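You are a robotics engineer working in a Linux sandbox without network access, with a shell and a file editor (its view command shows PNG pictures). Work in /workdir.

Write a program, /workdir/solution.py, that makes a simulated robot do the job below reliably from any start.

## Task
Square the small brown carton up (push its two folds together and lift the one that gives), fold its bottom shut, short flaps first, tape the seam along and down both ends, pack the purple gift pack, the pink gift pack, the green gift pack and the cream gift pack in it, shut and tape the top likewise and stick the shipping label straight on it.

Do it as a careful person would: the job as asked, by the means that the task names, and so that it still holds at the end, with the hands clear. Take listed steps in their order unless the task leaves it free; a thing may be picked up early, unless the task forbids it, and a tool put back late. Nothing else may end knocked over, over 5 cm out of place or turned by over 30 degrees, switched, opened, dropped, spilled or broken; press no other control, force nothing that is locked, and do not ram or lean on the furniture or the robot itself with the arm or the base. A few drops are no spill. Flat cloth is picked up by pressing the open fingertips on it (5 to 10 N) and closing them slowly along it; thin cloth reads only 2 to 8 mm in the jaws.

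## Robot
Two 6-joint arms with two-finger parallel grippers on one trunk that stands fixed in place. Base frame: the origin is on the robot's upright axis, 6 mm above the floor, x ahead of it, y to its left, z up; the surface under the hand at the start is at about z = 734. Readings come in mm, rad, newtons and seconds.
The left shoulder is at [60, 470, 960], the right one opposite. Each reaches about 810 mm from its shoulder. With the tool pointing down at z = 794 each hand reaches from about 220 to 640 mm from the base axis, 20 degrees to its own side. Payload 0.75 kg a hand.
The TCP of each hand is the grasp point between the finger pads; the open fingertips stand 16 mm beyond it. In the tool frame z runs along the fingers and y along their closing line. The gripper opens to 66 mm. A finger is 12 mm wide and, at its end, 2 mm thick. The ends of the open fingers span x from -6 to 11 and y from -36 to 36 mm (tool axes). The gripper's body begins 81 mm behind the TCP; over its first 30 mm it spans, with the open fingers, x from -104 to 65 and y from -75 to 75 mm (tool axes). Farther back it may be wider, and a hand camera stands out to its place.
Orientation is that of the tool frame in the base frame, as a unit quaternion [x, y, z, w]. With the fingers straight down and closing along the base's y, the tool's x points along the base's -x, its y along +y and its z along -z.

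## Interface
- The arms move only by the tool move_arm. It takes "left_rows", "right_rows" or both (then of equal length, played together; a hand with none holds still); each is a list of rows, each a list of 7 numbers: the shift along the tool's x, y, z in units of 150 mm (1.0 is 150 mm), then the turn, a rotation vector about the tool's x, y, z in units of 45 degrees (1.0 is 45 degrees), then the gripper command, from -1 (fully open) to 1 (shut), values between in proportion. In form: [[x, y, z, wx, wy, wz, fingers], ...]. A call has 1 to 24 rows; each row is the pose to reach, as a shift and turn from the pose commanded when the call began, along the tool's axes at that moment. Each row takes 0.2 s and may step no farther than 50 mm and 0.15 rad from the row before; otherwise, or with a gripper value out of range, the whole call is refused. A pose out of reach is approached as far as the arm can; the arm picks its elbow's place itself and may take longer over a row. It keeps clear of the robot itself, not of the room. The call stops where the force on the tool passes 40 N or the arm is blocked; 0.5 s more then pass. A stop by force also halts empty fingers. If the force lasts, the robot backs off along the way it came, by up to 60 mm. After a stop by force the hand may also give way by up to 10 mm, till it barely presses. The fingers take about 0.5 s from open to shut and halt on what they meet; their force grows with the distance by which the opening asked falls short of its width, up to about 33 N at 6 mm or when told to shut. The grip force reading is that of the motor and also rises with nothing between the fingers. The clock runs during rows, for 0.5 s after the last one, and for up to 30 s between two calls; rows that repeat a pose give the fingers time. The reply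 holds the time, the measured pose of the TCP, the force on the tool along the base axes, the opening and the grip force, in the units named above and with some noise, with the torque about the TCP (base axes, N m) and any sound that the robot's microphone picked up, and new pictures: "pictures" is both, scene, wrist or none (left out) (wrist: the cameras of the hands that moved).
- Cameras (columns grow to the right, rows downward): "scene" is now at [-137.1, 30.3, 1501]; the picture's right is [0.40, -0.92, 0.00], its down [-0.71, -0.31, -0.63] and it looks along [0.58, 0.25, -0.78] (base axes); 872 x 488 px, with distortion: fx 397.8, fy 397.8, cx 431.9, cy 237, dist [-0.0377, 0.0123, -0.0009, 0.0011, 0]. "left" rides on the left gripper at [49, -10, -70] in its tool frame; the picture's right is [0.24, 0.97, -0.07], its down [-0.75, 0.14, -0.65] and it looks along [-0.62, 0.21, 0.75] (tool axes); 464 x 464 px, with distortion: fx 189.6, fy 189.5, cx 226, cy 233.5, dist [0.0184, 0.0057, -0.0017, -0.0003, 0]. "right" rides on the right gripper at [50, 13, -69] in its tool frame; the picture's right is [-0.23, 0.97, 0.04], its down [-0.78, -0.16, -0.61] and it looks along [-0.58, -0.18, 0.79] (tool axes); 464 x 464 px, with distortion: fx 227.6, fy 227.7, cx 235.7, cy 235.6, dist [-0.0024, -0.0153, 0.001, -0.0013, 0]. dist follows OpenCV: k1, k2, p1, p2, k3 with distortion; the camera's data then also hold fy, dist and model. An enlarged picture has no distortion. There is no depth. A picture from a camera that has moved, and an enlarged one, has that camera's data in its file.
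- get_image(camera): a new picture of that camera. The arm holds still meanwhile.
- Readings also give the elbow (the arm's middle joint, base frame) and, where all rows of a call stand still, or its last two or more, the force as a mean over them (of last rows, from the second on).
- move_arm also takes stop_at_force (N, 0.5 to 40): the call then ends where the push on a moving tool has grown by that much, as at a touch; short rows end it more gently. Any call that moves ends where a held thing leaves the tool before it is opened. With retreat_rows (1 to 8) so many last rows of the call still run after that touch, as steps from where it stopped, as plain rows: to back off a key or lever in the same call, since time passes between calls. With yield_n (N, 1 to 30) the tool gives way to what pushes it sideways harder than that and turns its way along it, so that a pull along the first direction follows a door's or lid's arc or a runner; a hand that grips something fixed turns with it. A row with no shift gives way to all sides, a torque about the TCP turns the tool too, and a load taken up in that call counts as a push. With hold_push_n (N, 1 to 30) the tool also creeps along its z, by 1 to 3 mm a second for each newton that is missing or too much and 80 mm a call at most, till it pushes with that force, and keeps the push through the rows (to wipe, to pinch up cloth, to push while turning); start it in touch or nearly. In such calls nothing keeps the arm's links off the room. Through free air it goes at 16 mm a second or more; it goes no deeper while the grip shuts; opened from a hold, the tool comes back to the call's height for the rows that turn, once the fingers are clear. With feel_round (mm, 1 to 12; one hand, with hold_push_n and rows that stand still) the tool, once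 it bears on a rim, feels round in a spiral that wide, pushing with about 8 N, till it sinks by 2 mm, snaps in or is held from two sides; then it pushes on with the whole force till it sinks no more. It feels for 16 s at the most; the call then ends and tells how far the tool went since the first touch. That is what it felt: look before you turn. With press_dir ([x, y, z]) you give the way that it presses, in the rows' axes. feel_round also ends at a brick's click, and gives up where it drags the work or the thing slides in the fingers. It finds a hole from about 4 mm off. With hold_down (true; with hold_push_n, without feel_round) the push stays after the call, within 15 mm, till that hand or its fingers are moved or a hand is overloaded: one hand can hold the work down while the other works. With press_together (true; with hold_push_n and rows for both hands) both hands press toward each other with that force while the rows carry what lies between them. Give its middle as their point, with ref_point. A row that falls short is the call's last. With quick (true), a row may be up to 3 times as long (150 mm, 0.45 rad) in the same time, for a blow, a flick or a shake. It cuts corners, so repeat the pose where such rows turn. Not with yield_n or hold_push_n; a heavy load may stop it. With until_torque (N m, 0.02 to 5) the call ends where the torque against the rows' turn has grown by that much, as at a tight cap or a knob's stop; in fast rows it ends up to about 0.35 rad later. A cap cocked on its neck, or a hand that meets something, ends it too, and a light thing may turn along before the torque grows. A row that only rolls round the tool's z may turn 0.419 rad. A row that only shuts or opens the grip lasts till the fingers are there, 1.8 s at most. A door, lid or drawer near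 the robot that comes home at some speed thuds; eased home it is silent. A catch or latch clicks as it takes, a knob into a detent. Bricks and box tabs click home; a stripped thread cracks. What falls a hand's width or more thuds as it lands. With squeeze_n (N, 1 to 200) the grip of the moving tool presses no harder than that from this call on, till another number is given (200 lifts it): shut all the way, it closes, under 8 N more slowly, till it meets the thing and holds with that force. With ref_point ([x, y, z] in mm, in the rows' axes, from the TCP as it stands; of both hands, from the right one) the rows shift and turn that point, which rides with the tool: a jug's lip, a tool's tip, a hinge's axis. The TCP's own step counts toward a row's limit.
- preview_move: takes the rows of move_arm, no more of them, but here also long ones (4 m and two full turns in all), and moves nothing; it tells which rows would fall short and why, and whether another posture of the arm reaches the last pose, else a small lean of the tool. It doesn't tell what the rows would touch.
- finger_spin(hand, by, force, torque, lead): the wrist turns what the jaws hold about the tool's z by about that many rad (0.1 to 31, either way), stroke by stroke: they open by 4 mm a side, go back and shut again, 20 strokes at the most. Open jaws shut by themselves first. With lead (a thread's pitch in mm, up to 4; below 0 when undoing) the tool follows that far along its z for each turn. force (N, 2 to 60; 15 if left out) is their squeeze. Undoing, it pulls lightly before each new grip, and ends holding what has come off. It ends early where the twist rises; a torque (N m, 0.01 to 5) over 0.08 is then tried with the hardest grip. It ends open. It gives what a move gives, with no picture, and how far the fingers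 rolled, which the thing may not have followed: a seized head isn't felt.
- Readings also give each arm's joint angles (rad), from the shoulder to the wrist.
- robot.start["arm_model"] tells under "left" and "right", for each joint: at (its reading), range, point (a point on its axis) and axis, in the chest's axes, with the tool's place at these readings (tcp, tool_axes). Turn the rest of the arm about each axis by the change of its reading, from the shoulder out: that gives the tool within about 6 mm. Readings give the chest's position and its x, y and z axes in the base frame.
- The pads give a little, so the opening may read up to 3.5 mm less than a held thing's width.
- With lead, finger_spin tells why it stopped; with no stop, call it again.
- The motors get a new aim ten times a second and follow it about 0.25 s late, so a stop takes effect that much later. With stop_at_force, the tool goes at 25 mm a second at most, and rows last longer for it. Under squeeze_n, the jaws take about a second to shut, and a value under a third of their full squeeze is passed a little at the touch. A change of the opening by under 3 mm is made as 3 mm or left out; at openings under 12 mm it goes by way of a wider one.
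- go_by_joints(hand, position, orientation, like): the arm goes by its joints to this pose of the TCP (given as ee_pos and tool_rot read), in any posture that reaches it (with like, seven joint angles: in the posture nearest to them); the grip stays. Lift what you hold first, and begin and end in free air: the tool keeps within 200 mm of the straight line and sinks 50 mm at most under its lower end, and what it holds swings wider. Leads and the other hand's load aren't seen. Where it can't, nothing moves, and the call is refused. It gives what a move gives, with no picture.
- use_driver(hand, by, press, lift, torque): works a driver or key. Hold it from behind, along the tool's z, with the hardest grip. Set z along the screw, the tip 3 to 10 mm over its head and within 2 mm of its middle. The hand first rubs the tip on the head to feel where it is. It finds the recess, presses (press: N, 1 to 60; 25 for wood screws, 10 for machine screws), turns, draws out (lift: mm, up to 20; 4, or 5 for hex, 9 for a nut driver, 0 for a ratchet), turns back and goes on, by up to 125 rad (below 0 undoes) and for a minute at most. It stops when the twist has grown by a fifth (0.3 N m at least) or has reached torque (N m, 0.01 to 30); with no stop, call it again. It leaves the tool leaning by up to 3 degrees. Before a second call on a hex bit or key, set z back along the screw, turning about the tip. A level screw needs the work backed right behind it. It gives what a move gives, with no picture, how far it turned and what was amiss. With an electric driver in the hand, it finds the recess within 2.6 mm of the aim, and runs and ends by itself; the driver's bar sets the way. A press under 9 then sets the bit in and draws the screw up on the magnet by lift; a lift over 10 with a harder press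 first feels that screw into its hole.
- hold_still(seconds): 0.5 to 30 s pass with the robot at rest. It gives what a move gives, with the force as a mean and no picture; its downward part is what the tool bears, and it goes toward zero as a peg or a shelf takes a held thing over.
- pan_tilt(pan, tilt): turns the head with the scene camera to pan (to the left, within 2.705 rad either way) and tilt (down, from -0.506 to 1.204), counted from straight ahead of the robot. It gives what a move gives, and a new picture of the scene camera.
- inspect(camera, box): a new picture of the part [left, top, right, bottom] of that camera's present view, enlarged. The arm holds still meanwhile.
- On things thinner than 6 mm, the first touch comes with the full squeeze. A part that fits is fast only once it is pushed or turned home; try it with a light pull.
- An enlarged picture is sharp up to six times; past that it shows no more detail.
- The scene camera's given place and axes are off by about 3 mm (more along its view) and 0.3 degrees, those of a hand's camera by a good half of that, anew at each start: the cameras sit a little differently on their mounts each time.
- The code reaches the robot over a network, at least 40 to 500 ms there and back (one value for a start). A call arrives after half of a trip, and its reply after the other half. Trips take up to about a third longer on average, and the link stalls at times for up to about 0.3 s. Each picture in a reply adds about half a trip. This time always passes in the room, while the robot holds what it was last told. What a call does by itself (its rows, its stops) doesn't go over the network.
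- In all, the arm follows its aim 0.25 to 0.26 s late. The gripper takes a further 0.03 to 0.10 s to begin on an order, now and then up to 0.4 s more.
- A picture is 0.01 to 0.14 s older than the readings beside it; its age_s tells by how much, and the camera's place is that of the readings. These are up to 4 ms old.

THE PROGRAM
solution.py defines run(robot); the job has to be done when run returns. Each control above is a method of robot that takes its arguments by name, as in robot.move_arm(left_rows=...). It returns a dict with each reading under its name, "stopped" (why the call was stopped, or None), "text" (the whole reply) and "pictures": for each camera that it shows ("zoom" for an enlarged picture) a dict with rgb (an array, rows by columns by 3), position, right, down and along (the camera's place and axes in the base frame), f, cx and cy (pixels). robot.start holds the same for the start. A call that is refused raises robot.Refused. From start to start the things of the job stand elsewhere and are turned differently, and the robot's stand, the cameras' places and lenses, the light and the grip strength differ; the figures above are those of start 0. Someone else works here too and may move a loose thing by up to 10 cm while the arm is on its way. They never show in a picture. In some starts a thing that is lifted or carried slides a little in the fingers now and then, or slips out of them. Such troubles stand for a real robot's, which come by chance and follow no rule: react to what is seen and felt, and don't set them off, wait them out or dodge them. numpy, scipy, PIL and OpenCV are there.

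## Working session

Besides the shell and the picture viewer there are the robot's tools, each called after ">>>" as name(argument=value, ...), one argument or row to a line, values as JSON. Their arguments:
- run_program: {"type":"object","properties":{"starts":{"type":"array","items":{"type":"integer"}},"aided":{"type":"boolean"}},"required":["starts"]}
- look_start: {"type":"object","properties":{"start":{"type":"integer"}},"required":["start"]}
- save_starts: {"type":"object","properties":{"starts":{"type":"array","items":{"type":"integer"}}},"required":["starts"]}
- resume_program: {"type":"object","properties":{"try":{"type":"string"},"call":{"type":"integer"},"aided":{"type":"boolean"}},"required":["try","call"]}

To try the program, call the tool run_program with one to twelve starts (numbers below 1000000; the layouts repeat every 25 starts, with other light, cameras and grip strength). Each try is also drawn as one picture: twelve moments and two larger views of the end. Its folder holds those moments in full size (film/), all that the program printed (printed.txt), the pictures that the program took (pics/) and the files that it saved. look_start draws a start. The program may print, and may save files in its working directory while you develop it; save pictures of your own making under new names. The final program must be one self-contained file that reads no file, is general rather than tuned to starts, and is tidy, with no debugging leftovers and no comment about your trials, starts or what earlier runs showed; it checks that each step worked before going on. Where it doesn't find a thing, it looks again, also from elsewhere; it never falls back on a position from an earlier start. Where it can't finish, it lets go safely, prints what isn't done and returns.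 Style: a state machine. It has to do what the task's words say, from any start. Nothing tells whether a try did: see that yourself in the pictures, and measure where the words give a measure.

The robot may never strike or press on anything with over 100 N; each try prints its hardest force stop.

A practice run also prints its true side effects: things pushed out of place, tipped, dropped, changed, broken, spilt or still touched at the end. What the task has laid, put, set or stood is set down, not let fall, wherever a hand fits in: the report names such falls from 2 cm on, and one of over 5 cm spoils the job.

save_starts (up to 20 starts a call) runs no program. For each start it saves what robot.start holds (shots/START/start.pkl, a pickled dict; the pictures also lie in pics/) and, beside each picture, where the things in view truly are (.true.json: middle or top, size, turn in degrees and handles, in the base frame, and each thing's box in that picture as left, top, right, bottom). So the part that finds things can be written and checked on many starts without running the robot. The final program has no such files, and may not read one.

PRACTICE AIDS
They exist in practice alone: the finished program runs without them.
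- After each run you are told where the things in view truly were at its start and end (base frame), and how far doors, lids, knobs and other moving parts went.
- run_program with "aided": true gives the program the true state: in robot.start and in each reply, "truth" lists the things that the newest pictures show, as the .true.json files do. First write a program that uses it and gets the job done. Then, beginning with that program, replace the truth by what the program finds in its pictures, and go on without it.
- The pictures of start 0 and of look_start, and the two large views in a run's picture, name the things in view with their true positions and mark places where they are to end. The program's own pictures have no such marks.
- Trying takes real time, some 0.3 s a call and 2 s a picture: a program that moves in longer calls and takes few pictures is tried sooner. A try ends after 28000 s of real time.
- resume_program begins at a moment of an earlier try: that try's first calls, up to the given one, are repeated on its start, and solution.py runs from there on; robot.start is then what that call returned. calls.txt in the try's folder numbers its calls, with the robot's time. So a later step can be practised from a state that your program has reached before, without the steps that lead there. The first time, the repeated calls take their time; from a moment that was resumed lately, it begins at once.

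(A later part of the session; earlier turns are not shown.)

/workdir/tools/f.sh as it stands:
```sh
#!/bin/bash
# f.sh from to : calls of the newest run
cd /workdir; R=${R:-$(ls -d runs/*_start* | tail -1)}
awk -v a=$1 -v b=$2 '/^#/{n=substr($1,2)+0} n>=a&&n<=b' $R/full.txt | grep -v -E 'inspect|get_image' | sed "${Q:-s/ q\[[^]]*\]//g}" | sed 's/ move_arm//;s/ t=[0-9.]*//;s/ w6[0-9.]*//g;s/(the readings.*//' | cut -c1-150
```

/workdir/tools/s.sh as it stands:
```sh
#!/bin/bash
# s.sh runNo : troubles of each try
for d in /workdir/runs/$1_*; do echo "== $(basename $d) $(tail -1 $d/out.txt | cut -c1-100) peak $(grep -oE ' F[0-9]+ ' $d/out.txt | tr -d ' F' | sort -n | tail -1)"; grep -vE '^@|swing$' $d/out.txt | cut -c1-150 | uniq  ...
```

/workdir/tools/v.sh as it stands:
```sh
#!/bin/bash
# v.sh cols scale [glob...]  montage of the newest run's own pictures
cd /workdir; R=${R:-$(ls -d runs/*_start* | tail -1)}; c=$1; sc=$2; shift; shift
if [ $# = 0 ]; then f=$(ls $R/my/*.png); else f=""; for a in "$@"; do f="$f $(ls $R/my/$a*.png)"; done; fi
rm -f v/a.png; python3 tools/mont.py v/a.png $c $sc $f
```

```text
truly, at the end (base frame, mm): small brown carton middle [394.0, -3.0, 797.0], turned -176.0 degrees; purple gift pack middle [324.0, 81.0, 769.0], turned -86.0 degrees; green gift pack middle [313.0, 84.0, 804.0], turned 94.0 degrees; cream gift pack middle [381.0, 83.0, 800.0], turned -87.0 degrees; shipping label middle [385.0, 46.0, 850.0], turned -86.0 degrees; red tape gun middle [470.0, -265.0, 774.0], turned 56.0 degrees; small brown carton back wall middle [382.0, 170.0, 797.0], turned to 90.3 degrees (shut 90.0, open 0.0); small brown carton back top flap middle [385.0, 127.0, 848.0], turned to 89.8 degrees (shut 90.0, open 0.0)
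truly, parts that move: small brown carton back wall turns from 90 (shut) to 0 (open) degrees: 178 at the start, 46 to 178 on the way, 90.3 at the end; small brown carton back bottom flap turns from 90 (shut) to 0 (open) degrees: 0 at the start, -0.2 to 90.1 on the way, 90 at the end; small brown carton back top flap turns from 90 (shut) to 0 (open) degrees: 0 at the start, -45.2 to 89.9 on the way, 89.8 at the end; small brown carton front bottom flap turns from 90 (shut) to 0 (open) degrees: 0 at the start, 0 to 90.5 on the way, 90 at the end; small brown carton left wall turns from 90 (shut) to 0 (open) degrees: 2 at the start, 2 to 134 on the way, 89.7 at the end; small brown carton left bottom flap turns from 90 (shut) to 0 (open) degrees: 0 at the start, -0.2 to 165.6 on the way, 91.6 at the end; small brown carton front top flap turns from 90 (shut) to 0 (open) degrees: 0 at the start, -44.8 to 90.3 on the way, 90.1 at the end; small brown carton left top flap turns from 90 (shut) to 0 (open) degrees: 0 at the start, 0 to 159.4 on the way, 89.9 at the end

start 116: the program ran to its end; ended at 1252 s after 573 calls; force stops 0; side effects: none; picture: runs/143_start116/film.png
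truly, at the start (base frame, mm): small brown carton middle [443.0, 88.0, 743.0], turned -93.0 degrees; purple gift pack middle [422.0, 306.0, 758.0], turned -95.0 degrees; small brown carton inside top [399.0, 91.0, 829.0], turned -93.0 degrees; pink gift pack middle [647.0, 369.0, 758.0], turned -172.0 degrees; green gift pack middle [516.0, 298.0, 758.0], turned -92.0 degrees; cream gift pack middle [328.0, 316.0, 758.0], turned 94.0 degrees; shipping label middle [666.0, -230.0, 816.0], turned -93.0 degrees; small brown carton back bottom flap middle [340.0, -76.0, 753.0], turned to 0.0 degrees (shut 90.0, open 0.0); small brown carton back wall middle [434.0, -81.0, 753.0], turned to 178.0 degrees (shut 90.0, open 0.0); small brown carton right bottom flap middle [342.0, -111.0, 746.0], turned to -0.0 degrees (shut 90.0, open 0.0); small brown carton front bottom flap middle [349.0, 93.0, 743.0], turned to 0.0 degrees (shut 90.0, open 0.0); small brown carton left bottom flap middle [355.0, 128.0, 750.0], turned to 0.0 degrees (shut 90.0, open 0.0); small brown carton left wall middle [445.0, 123.0, 750.0], turned to 2.0 degrees (shut 90.0, open 0.0); small brown carton back top flap middle [527.0, -87.0, 753.0], turned to 0.0 degrees (shut 90.0, open 0.0); small brown carton front top flap middle [537.0, 83.0, 743.0], turned to 0.0 degrees (shut 90.0, open 0.0); small brown carton left top flap middle [535.0, 118.0, 750.0], turned to 0.0 degrees (shut 90.0, open 0.0)
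truly, at the end (base frame, mm): small brown carton middle [393.0, 2.0, 793.0], turned -176.0 degrees; purple gift pack middle [326.0, 81.0, 765.0], turned -84.0 degrees; green gift pack middle [319.0, 80.0, 799.0], turned -87.0 degrees; cream gift pack middle [382.0, 86.0, 796.0], turned 94.0 degrees; shipping label middle [380.0, 49.0, 846.0], turned -86.0 degrees; red tape gun middle [427.0, -361.0, 770.0], turned -50.0 degrees; small brown carton back wall middle [378.0, 175.0, 793.0], turned to 91.0 degrees (shut 90.0, open 0.0); small brown carton back top flap middle [381.0, 132.0, 844.0], turned to 90.2 degrees (shut 90.0, open 0.0)
truly, parts that move: small brown carton back bottom flap turns from 90 (shut) to 0 (open) degrees: 0 at the start, 0 to 90 on the way, 90 at the end; small brown carton back wall turns from 90 (shut) to 0 (open) degrees: 178 at the start, 46.1 to 178 on the way, 91 at the end; small brown carton right bottom flap turns from 90 (shut) to 0 (open) degrees: -0 at the start, -1 to 159.5 on the way, 89.7 at the end; small brown carton front bottom flap turns from 90 (shut) to 0 (open) degrees: 0 at the start, -0.5 to 90.4 on the way, 90 at the end; small brown carton left bottom flap turns from 90 (shut) to 0 (open) degrees: 0 at the start, -1.1 to 161.5 on the way, 89.7 at the end; small brown carton left wall turns from 90 (shut) to 0 (open) degrees: 2 at the start, 2 to 133.9 on the way, 89 at the end; small brown carton back top flap turns from 90 (shut) to 0 (open) degrees: 0 at the start, -36.1 to 90.3 on the way, 90.2 at the end; small brown carton front top flap turns from 90 (shut) to 0 (open) degrees: 0 at the start, -35.9 to 90.3 on the way, 90.2 at the end

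start 117: the program ran to its end; ended at 1290 s after 536 calls; force stops 0; side effects: none; picture: runs/143_start117/film.png
truly, at the start (base frame, mm): small brown carton middle [374.0, 85.0, 743.0], turned -96.0 degrees; purple gift pack middle [583.0, 94.0, 760.0], turned -70.0 degrees; small brown carton inside top [329.0, 90.0, 830.0], turned -96.0 degrees; pink gift pack middle [375.0, 318.0, 760.0], turned 69.0 degrees; green gift pack middle [561.0, 289.0, 760.0], turned -74.0 degrees; cream gift pack middle [454.0, 310.0, 760.0], turned -102.0 degrees; shipping label middle [578.0, -245.0, 817.0], turned -96.0 degrees; small brown carton back wall middle [355.0, -84.0, 753.0], turned to 178.0 degrees (shut 90.0, open 0.0); small brown carton back bottom flap middle [261.0, -74.0, 753.0], turned to 0.0 degrees (shut 90.0, open 0.0); small brown carton back top flap middle [448.0, -95.0, 753.0], turned to 0.0 degrees (shut 90.0, open 0.0); small brown carton front bottom flap middle [280.0, 95.0, 743.0], turned to 0.0 degrees (shut 90.0, open 0.0); small brown carton left wall middle [378.0, 120.0, 750.0], turned to 2.0 degrees (shut 90.0, open 0.0); small brown carton front top flap middle [467.0, 74.0, 743.0], turned to 0.0 degrees (shut 90.0, open 0.0); small brown carton left bottom flap middle [288.0, 130.0, 750.0], turned to 0.0 degrees (shut 90.0, open 0.0); small brown carton left top flap middle [467.0, 110.0, 750.0], turned to 0.0 degrees (shut 90.0, open 0.0); red tape gun middle [354.0, -381.0, 770.0], turned 37.0 degrees
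truly, at the end (base frame, mm): small brown carton middle [392.0, -6.0, 794.0], turned -176.0 degrees; purple gift pack middle [322.0, 76.0, 767.0], turned -86.0 degrees; green gift pack middle [309.0, 80.0, 805.0], turned -85.0 degrees; cream gift pack middle [378.0, 81.0, 801.0], turned -86.0 degrees; shipping label middle [382.0, 43.0, 847.0], turned -86.0 degrees; red tape gun middle [362.0, -379.0, 770.0], turned 34.0 degrees; white liner pad middle [387.0, -687.0, 754.0], turned -90.0 degrees; small brown carton back wall middle [375.0, 167.0, 794.0], turned to 91.3 degrees (shut 90.0, open 0.0); small brown carton back top flap middle [379.0, 124.0, 845.0], turned to 89.8 degrees (shut 90.0, open 0.0)
truly, parts that move: small brown carton back wall turns from 90 (shut) to 0 (open) degrees: 178 at the start, 46.5 to 178 on the way, 91.3 at the end; small brown carton back bottom flap turns from 90 (shut) to 0 (open) degrees: 0 at the start, 0 to 90.3 on the way, 90 at the end; small brown carton back top flap turns from 90 (shut) to 0 (open) degrees: 0 at the start, -49.4 to 89.9 on the way, 89.8 at the end; small brown carton front bottom flap turns from 90 (shut) to 0 (open) degrees: 0 at the start, 0 to 90.4 on the way, 90 at the end; small brown carton left wall turns from 90 (shut) to 0 (open) degrees: 2 at the start, 2 to 133.5 on the way, 88.7 at the end; small brown carton front top flap turns from 90 (shut) to 0 (open) degrees: 0 at the start, -48.4 to 90.3 on the way, 90.1 at the end; small brown carton left bottom flap turns from 90 (shut) to 0 (open) degrees: 0 at the start, -1.7 to 163 on the way, 89.7 at the end; small brown carton left top flap turns from 90 (shut) to 0 (open) degrees: 0 at the start, 0 to 160.9 on the way, 89.8 at the end

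start 118: the program ran to its end; ended at 1183 s after 522 calls; force stops 0; side effects: none; picture: runs/143_start118/film.png
truly, at the start (base frame, mm): small brown carton middle [350.0, 104.0, 738.0], turned -88.0 degrees; purple gift pack middle [628.0, 331.0, 753.0], turned 89.0 degrees; small brown carton inside top [305.0, 102.0, 825.0], turned -88.0 degrees; pink gift pack middle [402.0, 341.0, 753.0], turned -84.0 degrees; green gift pack middle [285.0, 347.0, 753.0], turned 105.0 degrees; cream gift pack middle [469.0, 304.0, 753.0], turned 92.0 degrees; shipping label middle [607.0, -179.0, 812.0], turned -95.0 degrees; small brown carton back bottom flap middle [263.0, -70.0, 748.0], turned to 0.0 degrees (shut 90.0, open 0.0); small brown carton front bottom flap middle [256.0, 100.0, 738.0], turned to 0.0 degrees (shut 90.0, open 0.0); small brown carton back wall middle [357.0, -66.0, 748.0], turned to 178.0 degrees (shut 90.0, open 0.0); small brown carton left bottom flap middle [258.0, 135.0, 745.0], turned to 0.0 degrees (shut 90.0, open 0.0); small brown carton left wall middle [348.0, 139.0, 745.0], turned to 2.0 degrees (shut 90.0, open 0.0); small brown carton back top flap middle [451.0, -62.0, 748.0], turned to 0.0 degrees (shut 90.0, open 0.0); small brown carton front top flap middle [443.0, 108.0, 738.0], turned to 0.0 degrees (shut 90.0, open 0.0); small brown carton left top flap middle [438.0, 143.0, 745.0], turned to 0.0 degrees (shut 90.0, open 0.0); gold ribbon reel middle [684.0, 489.0, 747.0], turned -105.0 degrees
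truly, at the end (base frame, mm): small brown carton middle [391.0, -2.0, 789.0], turned -176.0 degrees; purple gift pack middle [326.0, 78.0, 760.0], turned 93.0 degrees; pink gift pack middle [386.0, 84.0, 757.0], turned -85.0 degrees; green gift pack middle [314.0, 77.0, 794.0], turned 95.0 degrees; cream gift pack middle [380.0, 82.0, 790.0], turned 95.0 degrees; shipping label middle [381.0, 46.0, 842.0], turned -86.0 degrees; red tape gun middle [424.0, -412.0, 766.0], turned -28.0 degrees; small brown carton back wall middle [375.0, 172.0, 789.0], turned to 91.0 degrees (shut 90.0, open 0.0); small brown carton back top flap middle [379.0, 128.0, 840.0], turned to 90.2 degrees (shut 90.0, open 0.0); white liner pad middle [489.0, -662.0, 750.0], turned -85.0 degrees
truly, parts that move: small brown carton back bottom flap turns from 90 (shut) to 0 (open) degrees: 0 at the start, 0 to 90.4 on the way, 90 at the end; small brown carton front bottom flap turns from 90 (shut) to 0 (open) degrees: 0 at the start, 0 to 90.4 on the way, 90 at the end; small brown carton back wall turns from 90 (shut) to 0 (open) degrees: 178 at the start, 47.1 to 178 on the way, 91 at the end; small brown carton left bottom flap turns from 90 (shut) to 0 (open) degrees: 0 at the start, -0.5 to 162.1 on the way, 90.1 at the end; small brown carton left wall turns from 90 (shut) to 0 (open) degrees: 2 at the start, 2 to 132.9 on the way, 89 at the end; small brown carton back top flap turns from 90 (shut) to 0 (open) degrees: 0 at the start, -48 to 90.3 on the way, 90.2 at the end; small brown carton front top flap turns from 90 (shut) to 0 (open) degrees: 0 at the start, -48 to 90.3 on the way, 90.2 at the end; small brown carton left top flap turns from 90 (shut) to 0 (open) degrees: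 0 at the start, 0 to 161 on the way, 89.9 at the end

start 119: the program ran to its end; ended at 1171 s after 522 calls; force stops 0; side effects: none; picture: runs/143_start119/film.png
truly, at the start (base frame, mm): small brown carton middle [421.0, 93.0, 733.0], turned -104.0 degrees; purple gift pack middle [230.0, 464.0, 749.0], turned 85.0 degrees; small brown carton inside top [378.0, 104.0, 820.0], turned -104.0 degrees; pink gift pack middle [418.0, 346.0, 749.0], turned -101.0 degrees; green gift pack middle [541.0, 399.0, 749.0], turned 65.0 degrees; cream gift pack middle [325.0, 361.0, 749.0], turned 62.0 degrees; shipping label middle [589.0, -218.0, 806.0], turned -99.0 degrees; small brown carton back bottom flap middle [289.0, -49.0, 743.0], turned to 0.0 degrees (shut 90.0, open 0.0); small brown carton front bottom flap middle [330.0, 116.0, 733.0], turned to 0.0 degrees (shut 90.0, open 0.0); small brown carton left bottom flap middle [343.0, 149.0, 740.0], turned to 0.0 degrees (shut 90.0, open 0.0); small brown carton back wall middle [380.0, -71.0, 743.0], turned to 178.0 degrees (shut 90.0, open 0.0); small brown carton left wall middle [430.0, 127.0, 740.0], turned to 2.0 degrees (shut 90.0, open 0.0); small brown carton back top flap middle [471.0, -94.0, 743.0], turned to 0.0 degrees (shut 90.0, open 0.0); small brown carton front top flap middle [512.0, 70.0, 733.0], turned to 0.0 degrees (shut 90.0, open 0.0); small brown carton left top flap middle [517.0, 105.0, 740.0], turned to 0.0 degrees (shut 90.0, open 0.0); pink ribbon reel middle [665.0, 406.0, 742.0], turned -97.0 degrees
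truly, at the end (base frame, mm): small brown carton middle [391.0, -4.0, 783.0], turned -176.0 degrees; purple gift pack middle [326.0, 68.0, 756.0], turned 97.0 degrees; pink gift pack middle [389.0, 95.0, 752.0], turned -87.0 degrees; green gift pack middle [313.0, 79.0, 792.0], turned 96.0 degrees; cream gift pack middle [379.0, 85.0, 788.0], turned 94.0 degrees; shipping label middle [388.0, 40.0, 837.0], turned -86.0 degrees; red tape gun middle [384.0, -341.0, 760.0], turned -54.0 degrees; white liner pad middle [432.0, -639.0, 744.0], turned -85.0 degrees; small brown carton back wall middle [376.0, 169.0, 783.0], turned to 90.8 degrees (shut 90.0, open 0.0); small brown carton back top flap middle [379.0, 126.0, 834.0], turned to 90.2 degrees (shut 90.0, open 0.0)
truly, parts that move: small brown carton back bottom flap turns from 90 (shut) to 0 (open) degrees: 0 at the start, 0 to 90.1 on the way, 90 at the end; small brown carton front bottom flap turns from 90 (shut) to 0 (open) degrees: 0 at the start, 0 to 90.5 on the way, 90 at the end; small brown carton left bottom flap turns from 90 (shut) to 0 (open) degrees: 0 at the start, -0.5 to 164.7 on the way, 90.3 at the end; small brown carton back wall turns from 90 (shut) to 0 (open) degrees: 178 at the start, 46.3 to 178 on the way, 90.8 at the end; small brown carton left wall turns from 90 (shut) to 0 (open) degrees: 2 at the start, 2 to 133.7 on the way, 89.2 at the end; small brown carton back top flap turns from 90 (shut) to 0 (open) degrees: 0 at the start, -32.2 to 90.2 on the way, 90.2 at the end; small brown carton front top flap turns from 90 (shut) to 0 (open) degrees: 0 at the start, -32 to 90.3 on the way, 90.2 at the end; small brown carton left top flap turns from 90 (shut) to 0 (open) degrees: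 0 at the start, 0 to 161.3 on the way, 89.9 at the end

start 120: the program ran to its end; ended at 1316 s after 537 calls; force stops 0; side effects: none; picture: runs/143_start120/film.png
truly, at the start (base frame, mm): small brown carton middle [340.0, 148.0, 747.0], turned -80.0 degrees; purple gift pack middle [333.0, 434.0, 765.0], turned -104.0 degrees; small brown carton inside top [296.0, 140.0, 834.0], turned -80.0 degrees; pink gift pack middle [415.0, 364.0, 765.0], turned -114.0 degrees; green gift pack middle [618.0, 128.0, 765.0], turned -80.0 degrees; cream gift pack middle [565.0, 379.0, 765.0], turned 86.0 degrees; shipping label middle [631.0, -194.0, 821.0], turned -81.0 degrees; white liner pad middle [438.0, -620.0, 760.0], turned -89.0 degrees; grey tray blank fourth wall middle [375.0, -760.0, 754.0], turned to 24.5 degrees (shut 90.0, open 0.0); small brown carton left top flap middle [422.0, 199.0, 754.0], turned to 0.0 degrees (shut 90.0, open 0.0); grey tray blank third wall middle [433.0, -831.0, 754.0], turned to 24.5 degrees (shut 90.0, open 0.0); grey tray blank middle [369.0, -825.0, 746.0], turned -95.0 degrees; small brown carton left wall middle [334.0, 182.0, 754.0], turned to 2.0 degrees (shut 90.0, open 0.0); grey tray blank first wall middle [304.0, -819.0, 754.0], turned to 24.5 degrees (shut 90.0, open 0.0); small brown carton front top flap middle [432.0, 165.0, 747.0], turned to 0.0 degrees (shut 90.0, open 0.0); small brown carton left bottom flap middle [245.0, 166.0, 754.0], turned to 0.0 degrees (shut 90.0, open 0.0)
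truly, at the end (base frame, mm): small brown carton middle [393.0, -1.0, 798.0], turned -175.0 degrees; purple gift pack middle [323.0, 80.0, 772.0], turned -83.0 degrees; pink gift pack middle [386.0, 86.0, 768.0], turned -85.0 degrees; green gift pack middle [313.0, 81.0, 810.0], turned -84.0 degrees; cream gift pack middle [376.0, 87.0, 806.0], turned 94.0 degrees; shipping label middle [386.0, 47.0, 851.0], turned -84.0 degrees; white liner pad middle [438.0, -620.0, 760.0], turned -89.0 degrees; red tape gun middle [380.0, -244.0, 775.0], turned 31.0 degrees; small brown carton back wall middle [374.0, 172.0, 798.0], turned to 91.2 degrees (shut 90.0, open 0.0); small brown carton back top flap middle [378.0, 129.0, 849.0], turned to 89.7 degrees (shut 90.0, open 0.0); grey tray blank fourth wall middle [375.0, -760.0, 754.0], turned to 24.5 degrees (shut 90.0, open 0.0)
truly, parts that move: grey tray blank fourth wall turns from 90 (shut) to 0 (open) degrees: 24.5 at the start, 24.5 to 24.5 on the way, 24.5 at the end; small brown carton left top flap turns from 90 (shut) to 0 (open) degrees: 0 at the start, 0 to 161.4 on the way, 89.8 at the end; grey tray blank third wall turns from 90 (shut) to 0 (open) degrees: 24.5 at the start, 24.5 to 24.5 on the way, 24.5 at the end; small brown carton left wall turns from 90 (shut) to 0 (open) degrees: 2 at the start, 2 to 134.7 on the way, 88.8 at the end; grey tray blank first wall turns from 90 (shut) to 0 (open) degrees: 24.5 at the start, 24.5 to 24.5 on the way, 24.5 at the end; small brown carton front top flap turns from 90 (shut) to 0 (open) degrees: 0 at the start, -48.2 to 90.3 on the way, 90.1 at the end; small brown carton left bottom flap turns from 90 (shut) to 0 (open) degrees: 0 at the start, -1.9 to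 163.4 on the way, 90 at the end; grey tray blank second wall turns from 90 (shut) to 0 (open) degrees: 24.5 at the start, 24.5 to 24.5 on the way, 24.5 at the end

start 121: the program ran to its end; ended at 1082 s after 508 calls; force stops 0; side effects: none; picture: runs/143_start121/film.png
truly, at the start (base frame, mm): small brown carton middle [380.0, 62.0, 751.0], turned -99.0 degrees; purple gift pack middle [361.0, 330.0, 767.0], turned -91.0 degrees; small brown carton inside top [336.0, 69.0, 837.0], turned -99.0 degrees; pink gift pack middle [522.0, 449.0, 767.0], turned -3.0 degrees; green gift pack middle [451.0, 282.0, 767.0], turned -98.0 degrees; cream gift pack middle [274.0, 310.0, 767.0], turned 102.0 degrees; shipping label middle [633.0, -248.0, 824.0], turned -92.0 degrees; small brown carton left wall middle [386.0, 97.0, 758.0], turned to 2.0 degrees (shut 90.0, open 0.0); small brown carton back wall middle [355.0, -106.0, 760.0], turned to 178.0 degrees (shut 90.0, open 0.0); small brown carton front bottom flap middle [288.0, 76.0, 751.0], turned to 0.0 degrees (shut 90.0, open 0.0); small brown carton left bottom flap middle [297.0, 110.0, 758.0], turned to 0.0 degrees (shut 90.0, open 0.0); small brown carton back bottom flap middle [262.0, -92.0, 760.0], turned to 0.0 degrees (shut 90.0, open 0.0); small brown carton front top flap middle [473.0, 48.0, 751.0], turned to 0.0 degrees (shut 90.0, open 0.0); small brown carton left top flap middle [475.0, 83.0, 758.0], turned to 0.0 degrees (shut 90.0, open 0.0); small brown carton back top flap middle [447.0, -120.0, 760.0], turned to 0.0 degrees (shut 90.0, open 0.0); carton leaflet middle [673.0, 73.0, 882.0], turned -95.0 degrees
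truly, at the end (base frame, mm): small brown carton middle [396.0, 0.0, 801.0], turned -174.0 degrees; purple gift pack middle [327.0, 78.0, 774.0], turned -83.0 degrees; green gift pack middle [317.0, 79.0, 810.0], turned -84.0 degrees; cream gift pack middle [381.0, 87.0, 806.0], turned 96.0 degrees; shipping label middle [390.0, 45.0, 854.0], turned -85.0 degrees; red tape gun middle [436.0, -401.0, 778.0], turned -9.0 degrees; small brown carton back wall middle [378.0, 172.0, 801.0], turned to 90.3 degrees (shut 90.0, open 0.0); white liner pad middle [431.0, -686.0, 762.0], turned -87.0 degrees; small brown carton back top flap middle [382.0, 129.0, 852.0], turned to 90.1 degrees (shut 90.0, open 0.0)
truly, parts that move: small brown carton left wall turns from 90 (shut) to 0 (open) degrees: 2 at the start, 2 to 133.9 on the way, 89.7 at the end; small brown carton back wall turns from 90 (shut) to 0 (open) degrees: 178 at the start, 46.1 to 178 on the way, 90.3 at the end; small brown carton front bottom flap turns from 90 (shut) to 0 (open) degrees: 0 at the start, 0 to 90.4 on the way, 90 at the end; small brown carton left bottom flap turns from 90 (shut) to 0 (open) degrees: 0 at the start, -1.7 to 163.5 on the way, 89.7 at the end; small brown carton back bottom flap turns from 90 (shut) to 0 (open) degrees: 0 at the start, -0.2 to 90.3 on the way, 90 at the end; small brown carton front top flap turns from 90 (shut) to 0 (open) degrees: 0 at the start, -47.6 to 90.3 on the way, 90.1 at the end; small brown carton left top flap turns from 90 (shut) to 0 (open) degrees: 0 at the start, 0 to 159.9 on the way, 89.8 at the end; small brown carton back top flap turns from 90 (shut) to 0 (open) degrees: 0 at the start, -48.5 to 90.2 on the way, 90.1 at the end

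start 122: the program ran to its end; ended at 1099 s after 515 calls; force stops 0; side effects: none; picture: runs/143_start122/film.png
truly, at the start (base frame, mm): small brown carton middle [383.0, 158.0, 746.0], turned -66.0 degrees; purple gift pack middle [550.0, 270.0, 763.0], turned 151.0 degrees; small brown carton inside top [343.0, 139.0, 833.0], turned -66.0 degrees; pink gift pack middle [266.0, 395.0, 763.0], turned 68.0 degrees; green gift pack middle [496.0, 435.0, 763.0], turned -84.0 degrees; cream gift pack middle [358.0, 465.0, 763.0], turned -69.0 degrees; shipping label middle [693.0, -152.0, 820.0], turned -75.0 degrees; small brown carton back bottom flap middle [368.0, -36.0, 756.0], turned to 0.0 degrees (shut 90.0, open 0.0); small brown carton front bottom flap middle [298.0, 119.0, 746.0], turned to 0.0 degrees (shut 90.0, open 0.0); small brown carton left bottom flap middle [287.0, 153.0, 753.0], turned to 0.0 degrees (shut 90.0, open 0.0); small brown carton back wall middle [453.0, 3.0, 756.0], turned to 178.0 degrees (shut 90.0, open 0.0); small brown carton left wall middle [369.0, 190.0, 753.0], turned to 2.0 degrees (shut 90.0, open 0.0); small brown carton back top flap middle [539.0, 41.0, 756.0], turned to 0.0 degrees (shut 90.0, open 0.0); small brown carton front top flap middle [469.0, 196.0, 746.0], turned to 0.0 degrees (shut 90.0, open 0.0); small brown carton left top flap middle [451.0, 226.0, 753.0], turned to 0.0 degrees (shut 90.0, open 0.0); pink ribbon reel middle [641.0, 513.0, 756.0], turned -71.0 degrees
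truly, at the end (base frame, mm): small brown carton middle [390.0, -5.0, 797.0], turned -176.0 degrees; purple gift pack middle [322.0, 79.0, 770.0], turned 94.0 degrees; small brown carton inside top [383.0, 82.0, 752.0], turned -176.0 degrees; pink gift pack middle [387.0, 82.0, 766.0], turned 95.0 degrees; green gift pack middle [313.0, 76.0, 806.0], turned -85.0 degrees; cream gift pack middle [378.0, 82.0, 803.0], turned -85.0 degrees; shipping label middle [384.0, 43.0, 850.0], turned -86.0 degrees; red tape gun middle [456.0, -322.0, 773.0], turned -20.0 degrees; small brown carton back wall middle [376.0, 169.0, 797.0], turned to 90.4 degrees (shut 90.0, open 0.0); small brown carton back top flap middle [379.0, 125.0, 847.0], turned to 90.1 degrees (shut 90.0, open 0.0)
truly, parts that move: small brown carton back bottom flap turns from 90 (shut) to 0 (open) degrees: 0 at the start, 0 to 90.3 on the way, 90 at the end; small brown carton front bottom flap turns from 90 (shut) to 0 (open) degrees: 0 at the start, -1 to 90.4 on the way, 90 at the end; small brown carton left bottom flap turns from 90 (shut) to 0 (open) degrees: 0 at the start, -2.2 to 163.8 on the way, 90 at the end; small brown carton back wall turns from 90 (shut) to 0 (open) degrees: 178 at the start, 45 to 178 on the way, 90.4 at the end; small brown carton left wall turns from 90 (shut) to 0 (open) degrees: 2 at the start, 2 to 135 on the way, 89.6 at the end; small brown carton back top flap turns from 90 (shut) to 0 (open) degrees: 0 at the start, -48.4 to 90.2 on the way, 90.1 at the end; small brown carton front top flap turns from 90 (shut) to 0 (open) degrees: 0 at the start, -48.2 to 90.3 on the way, 90.2 at the end; small brown carton left top flap turns from 90 (shut) to 0 (open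) degrees: 0 at the start, 0 to 160.2 on the way, 89.9 at the end

start 123: the program ran to its end; ended at 1231 s after 494 calls; force stops 0; side effects: none; picture: runs/143_start123/film.png
truly, at the start (base frame, mm): small brown carton middle [368.0, 114.0, 736.0], turned -90.0 degrees; purple gift pack middle [349.0, 357.0, 751.0], turned 93.0 degrees; small brown carton inside top [323.0, 114.0, 823.0], turned -90.0 degrees; pink gift pack middle [282.0, 330.0, 751.0], turned 91.0 degrees; green gift pack middle [526.0, 399.0, 751.0], turned -96.0 degrees; cream gift pack middle [430.0, 371.0, 751.0], turned -105.0 degrees; shipping label middle [607.0, -192.0, 810.0], turned -90.0 degrees; small brown carton back bottom flap middle [273.0, -56.0, 746.0], turned to 0.0 degrees (shut 90.0, open 0.0); small brown carton back wall middle [367.0, -56.0, 746.0], turned to 178.0 degrees (shut 90.0, open 0.0); small brown carton front bottom flap middle [274.0, 114.0, 736.0], turned to 0.0 degrees (shut 90.0, open 0.0); small brown carton left bottom flap middle [278.0, 149.0, 743.0], turned to 0.0 degrees (shut 90.0, open 0.0); small brown carton left wall middle [368.0, 149.0, 743.0], turned to 2.0 degrees (shut 90.0, open 0.0); small brown carton back top flap middle [461.0, -57.0, 746.0], turned to 0.0 degrees (shut 90.0, open 0.0); small brown carton front top flap middle [462.0, 113.0, 736.0], turned to 0.0 degrees (shut 90.0, open 0.0); small brown carton left top flap middle [458.0, 148.0, 743.0], turned to 0.0 degrees (shut 90.0, open 0.0); pink ribbon reel middle [621.0, 405.0, 745.0], turned -49.0 degrees
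truly, at the end (base frame, mm): small brown carton middle [393.0, -5.0, 787.0], turned -176.0 degrees; purple gift pack middle [325.0, 80.0, 758.0], turned 95.0 degrees; pink gift pack middle [392.0, 87.0, 755.0], turned 95.0 degrees; green gift pack middle [312.0, 78.0, 792.0], turned -85.0 degrees; cream gift pack middle [380.0, 85.0, 788.0], turned -86.0 degrees; shipping label middle [385.0, 45.0, 839.0], turned -85.0 degrees; red tape gun middle [383.0, -349.0, 763.0], turned 24.0 degrees; white liner pad middle [465.0, -652.0, 749.0], turned -84.0 degrees; small brown carton back wall middle [378.0, 168.0, 787.0], turned to 90.9 degrees (shut 90.0, open 0.0); small brown carton back top flap middle [381.0, 125.0, 837.0], turned to 90.1 degrees (shut 90.0, open 0.0)
truly, parts that move: small brown carton back bottom flap turns from 90 (shut) to 0 (open) degrees: 0 at the start, 0 to 90.2 on the way, 90 at the end; small brown carton back wall turns from 90 (shut) to 0 (open) degrees: 178 at the start, 47.1 to 178 on the way, 90.9 at the end; small brown carton front bottom flap turns from 90 (shut) to 0 (open) degrees: 0 at the start, -0.3 to 90.5 on the way, 90 at the end; small brown carton left bottom flap turns from 90 (shut) to 0 (open) degrees: 0 at the start, -0.2 to 163.6 on the way, 91.8 at the end; small brown carton left wall turns from 90 (shut) to 0 (open) degrees: 2 at the start, 2 to 132.9 on the way, 89.1 at the end; small brown carton back top flap turns from 90 (shut) to 0 (open) degrees: 0 at the start, -48.3 to 90.2 on the way, 90.1 at the end; small brown carton front top flap turns from 90 (shut) to 0 (open) degrees: 0 at the start, -48.3 to 90.3 on the way, 90.2 at the end; small brown carton left top flap turns from 90 (shut) to 0 (open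) degrees: 0 at the start, 0 to 159.7 on the way, 89.9 at the end
```

```bash
cd /workdir && sync; tools/s.sh 143 | cut -c1-230
```

```text
== 143_start112 @506 END [] peak 29
== 143_start113 @509 END [] peak 33
== 143_start114 @523 END [] peak 25
== 143_start115 @531 END [] peak 32
      1 pack_gift: a thing is no longer where it was
== 143_start116 @573 END [] peak 26
      1    #462 L551 !! stopped in row 13 (right hand): the held thing left the tool
      1 take_gun: stopped in row 13 (right hand): the held thing left the tool
== 143_start117 @536 END [] peak 37
      1    #262 L695 !! right hand out of reach: row 2 (row 2: the arm would meet the robot's body; short by 16.0 mm and 0.0 rad)
      1 flip_carton: right hand out of reach, approached as far as the arm can: row 2 (row 2: the arm would meet the robot's body
      1 check_flipped: the carton has not turned over
      1    #501 L869 !! stopped in row 1 (right hand): the arm was blocked
      1 take_label: stopped in row 1 (right hand): the arm was blocked
      1    #502 L54 !! stopped in row 3 (right hand): the arm was blocked
      1 letting go: stopped in row 3 (right hand): the arm was blocked
== 143_start118 @522 END [] peak 27
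      1 pack_gift: a thing is no longer where it was
== 143_start119 @522 END [] peak 28
      1 take_gun: the tape gun sits askew in the hand
== 143_start120 @537 END [] peak 31
== 143_start121 @508 END [] peak 32
== 143_start122 @515 END [] peak 28
== 143_start123 @494 END [] peak 35
```

```bash
cd /workdir; R=runs/143_start117 tools/f.sh 495 520 | cut -c1-110; grep "take_label F" runs/143_start117/out.txt; grep "^#50[01] " runs/143_start117/full.txt | grep -o "q\[.*"; R=runs/143_start116 tools/f.sh 459 474 | cut -c1-100; grep "take_gun F" runs/143_start116/out.txt | grep -o "#[0-9]*g.*"; sed -n 866,870p src/g_job.py; R=runs/143_start117 tools/v.sh 2 1 '49*right' '51*right'
```

```text
#497 L865 r p[280,-472,1078] F[5,2,2] w23.9 s0
#498 L866 r p[484,-227,832] F[0,1,2] w23.9 s0
#500 L868 r p[524,-236,818] F[-5,-4,3] w23.9 s0
#501 L869 r p[525,-236,819] F[1,1,0] w23.9 s0
   !! ['stopped in row 1 (right hand): the arm was blocked; the commanded pose is now the measured one']
#502 L54 r p[525,-236,819] F[0,-1,0] w48.9 s0
   !! ['stopped in row 3 (right hand): the arm was blocked; the commanded pose is now the measured one']
#503 L54 r p[525,-236,819] F[2,0,0] s0
#504 L56 r p[479,-230,867] F[3,4,-4] s0
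#505 L57 r p[282,-472,1078] F[1,1,-4] s0
#506 L57 go_by_joints r p[282,-470,1077] F[-1,-1,-1] s0
#507 L57 l p[283,470,1078] F[4,-1,0] w0.0 s16
#508 L57 go_by_joints l p[283,470,1078] F[0,2,2] w0.0 s16
#511 L865 r p[282,-470,1075] F[-1,1,-2] w23.9 s0
#512 L866 r p[480,-227,833] F[0,1,2] w23.9 s0
#514 L868 r p[523,-235,819] F[-4,-3,2] w23.9 s0
#515 L869 r p[525,-236,819] F[-2,-1,0] w23.9 s0
#516 L869 r p[525,-237,819] F[-1,-1,-4] w23.9 s0
#517 L870 r p[528,-236,832] F[-3,-2,1] w0.3 s22
#518 L872 r p[525,-235,905] F[3,3,-4] w0.3 s22
#519 L873 r p[282,-471,1075] F[1,0,-4] w0.3 s22
@494 take_label F7 1s #495l0.69 #496S0.68 #499S0.40/0.77[2,-3,4]
@508 take_label F6 1s #509l0.69 #510S0.68 #513S0.33/0.77[2,-3,4] #520X-0.00
q[42,39,113,-119,53,64]
q[42,39,113,-119,53,63]
#459 L542 r p[383,-347,772] F[-5,-1,3] w49.6 s0
#460 L543 r p[385,-347,773] F[-2,0,-1] w49.6 s0
#461 L544 r p[386,-348,773] F[-3,-1,-1] w21.9 s33
#462 L551 r p[364,-414,796] F[-1,2,0] w0.0 s26
   !! ['stopped in row 13 (right hand): the held thing left the tool; the commanded pose is now the 
#463 L56 r p[350,-445,859] F[2,-1,-4] w0.0 s26
#464 L57 r p[475,-538,942] F[0,-1,-2] w0.0 s26
#465 L57 go_by_joints r p[477,-607,993] F[0,-1,-2] w0.0 s26
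#466 L57 r p[282,-470,1077] F[0,0,-4] w0.0 s25
#467 L560 l p[354,15,853] F[-6,4,7] w0.0 s23
#468 L560 l p[356,13,852] F[-6,4,10] w0.0 s23
#469 L560 l p[359,10,851] F[-5,4,16] w0.0 s23
#470 L560 l p[359,10,851] F[-4,3,16] w0.0 s22
#471 L560 l p[360,9,851] F[-5,6,19] w0.0 s23
#473 L537 r p[281,-468,1078] F[1,-1,-2] w50.0 s0
#228g0.79 #229S0.83 #233S0.35/0.87[-2,-4,0] #240H0.82[0,0,-2][0,-7,-1] #241B-4,0.89
#453g0.80 #454S0.83 #458S0.31/0.89[-2,-3,0]
#474g0.79 #475S0.87 #479S0.33/0.84[-3,-1,0] #486H0.75[-1,-1,0][0,1,0] #487B5,0.77
        rig.travel(right, joints)
        poses = way(bench.still_there(right, [*Label.EDGE, Label.FEEDER], bench.label, rise=3), slope, grip)
        rig.move({right: poses[1]}, mm=8)
        rig.settle({right: poses[1]})
        rig.fingers([right], SHUT)
```

```bash
cd /workdir && ls && wc -l src/*.py && diff -r src old/src_143 && echo same
```

```text
dev
old
pics
runs
shots
solution.py
src
start0
tools
v
   169 src/a_geometry.py
   296 src/b_arms.py
   198 src/c_vision.py
   125 src/d_things.py
   290 src/e_finding.py
   134 src/f_bench.py
   923 src/g_job.py
  2135 total
same
```

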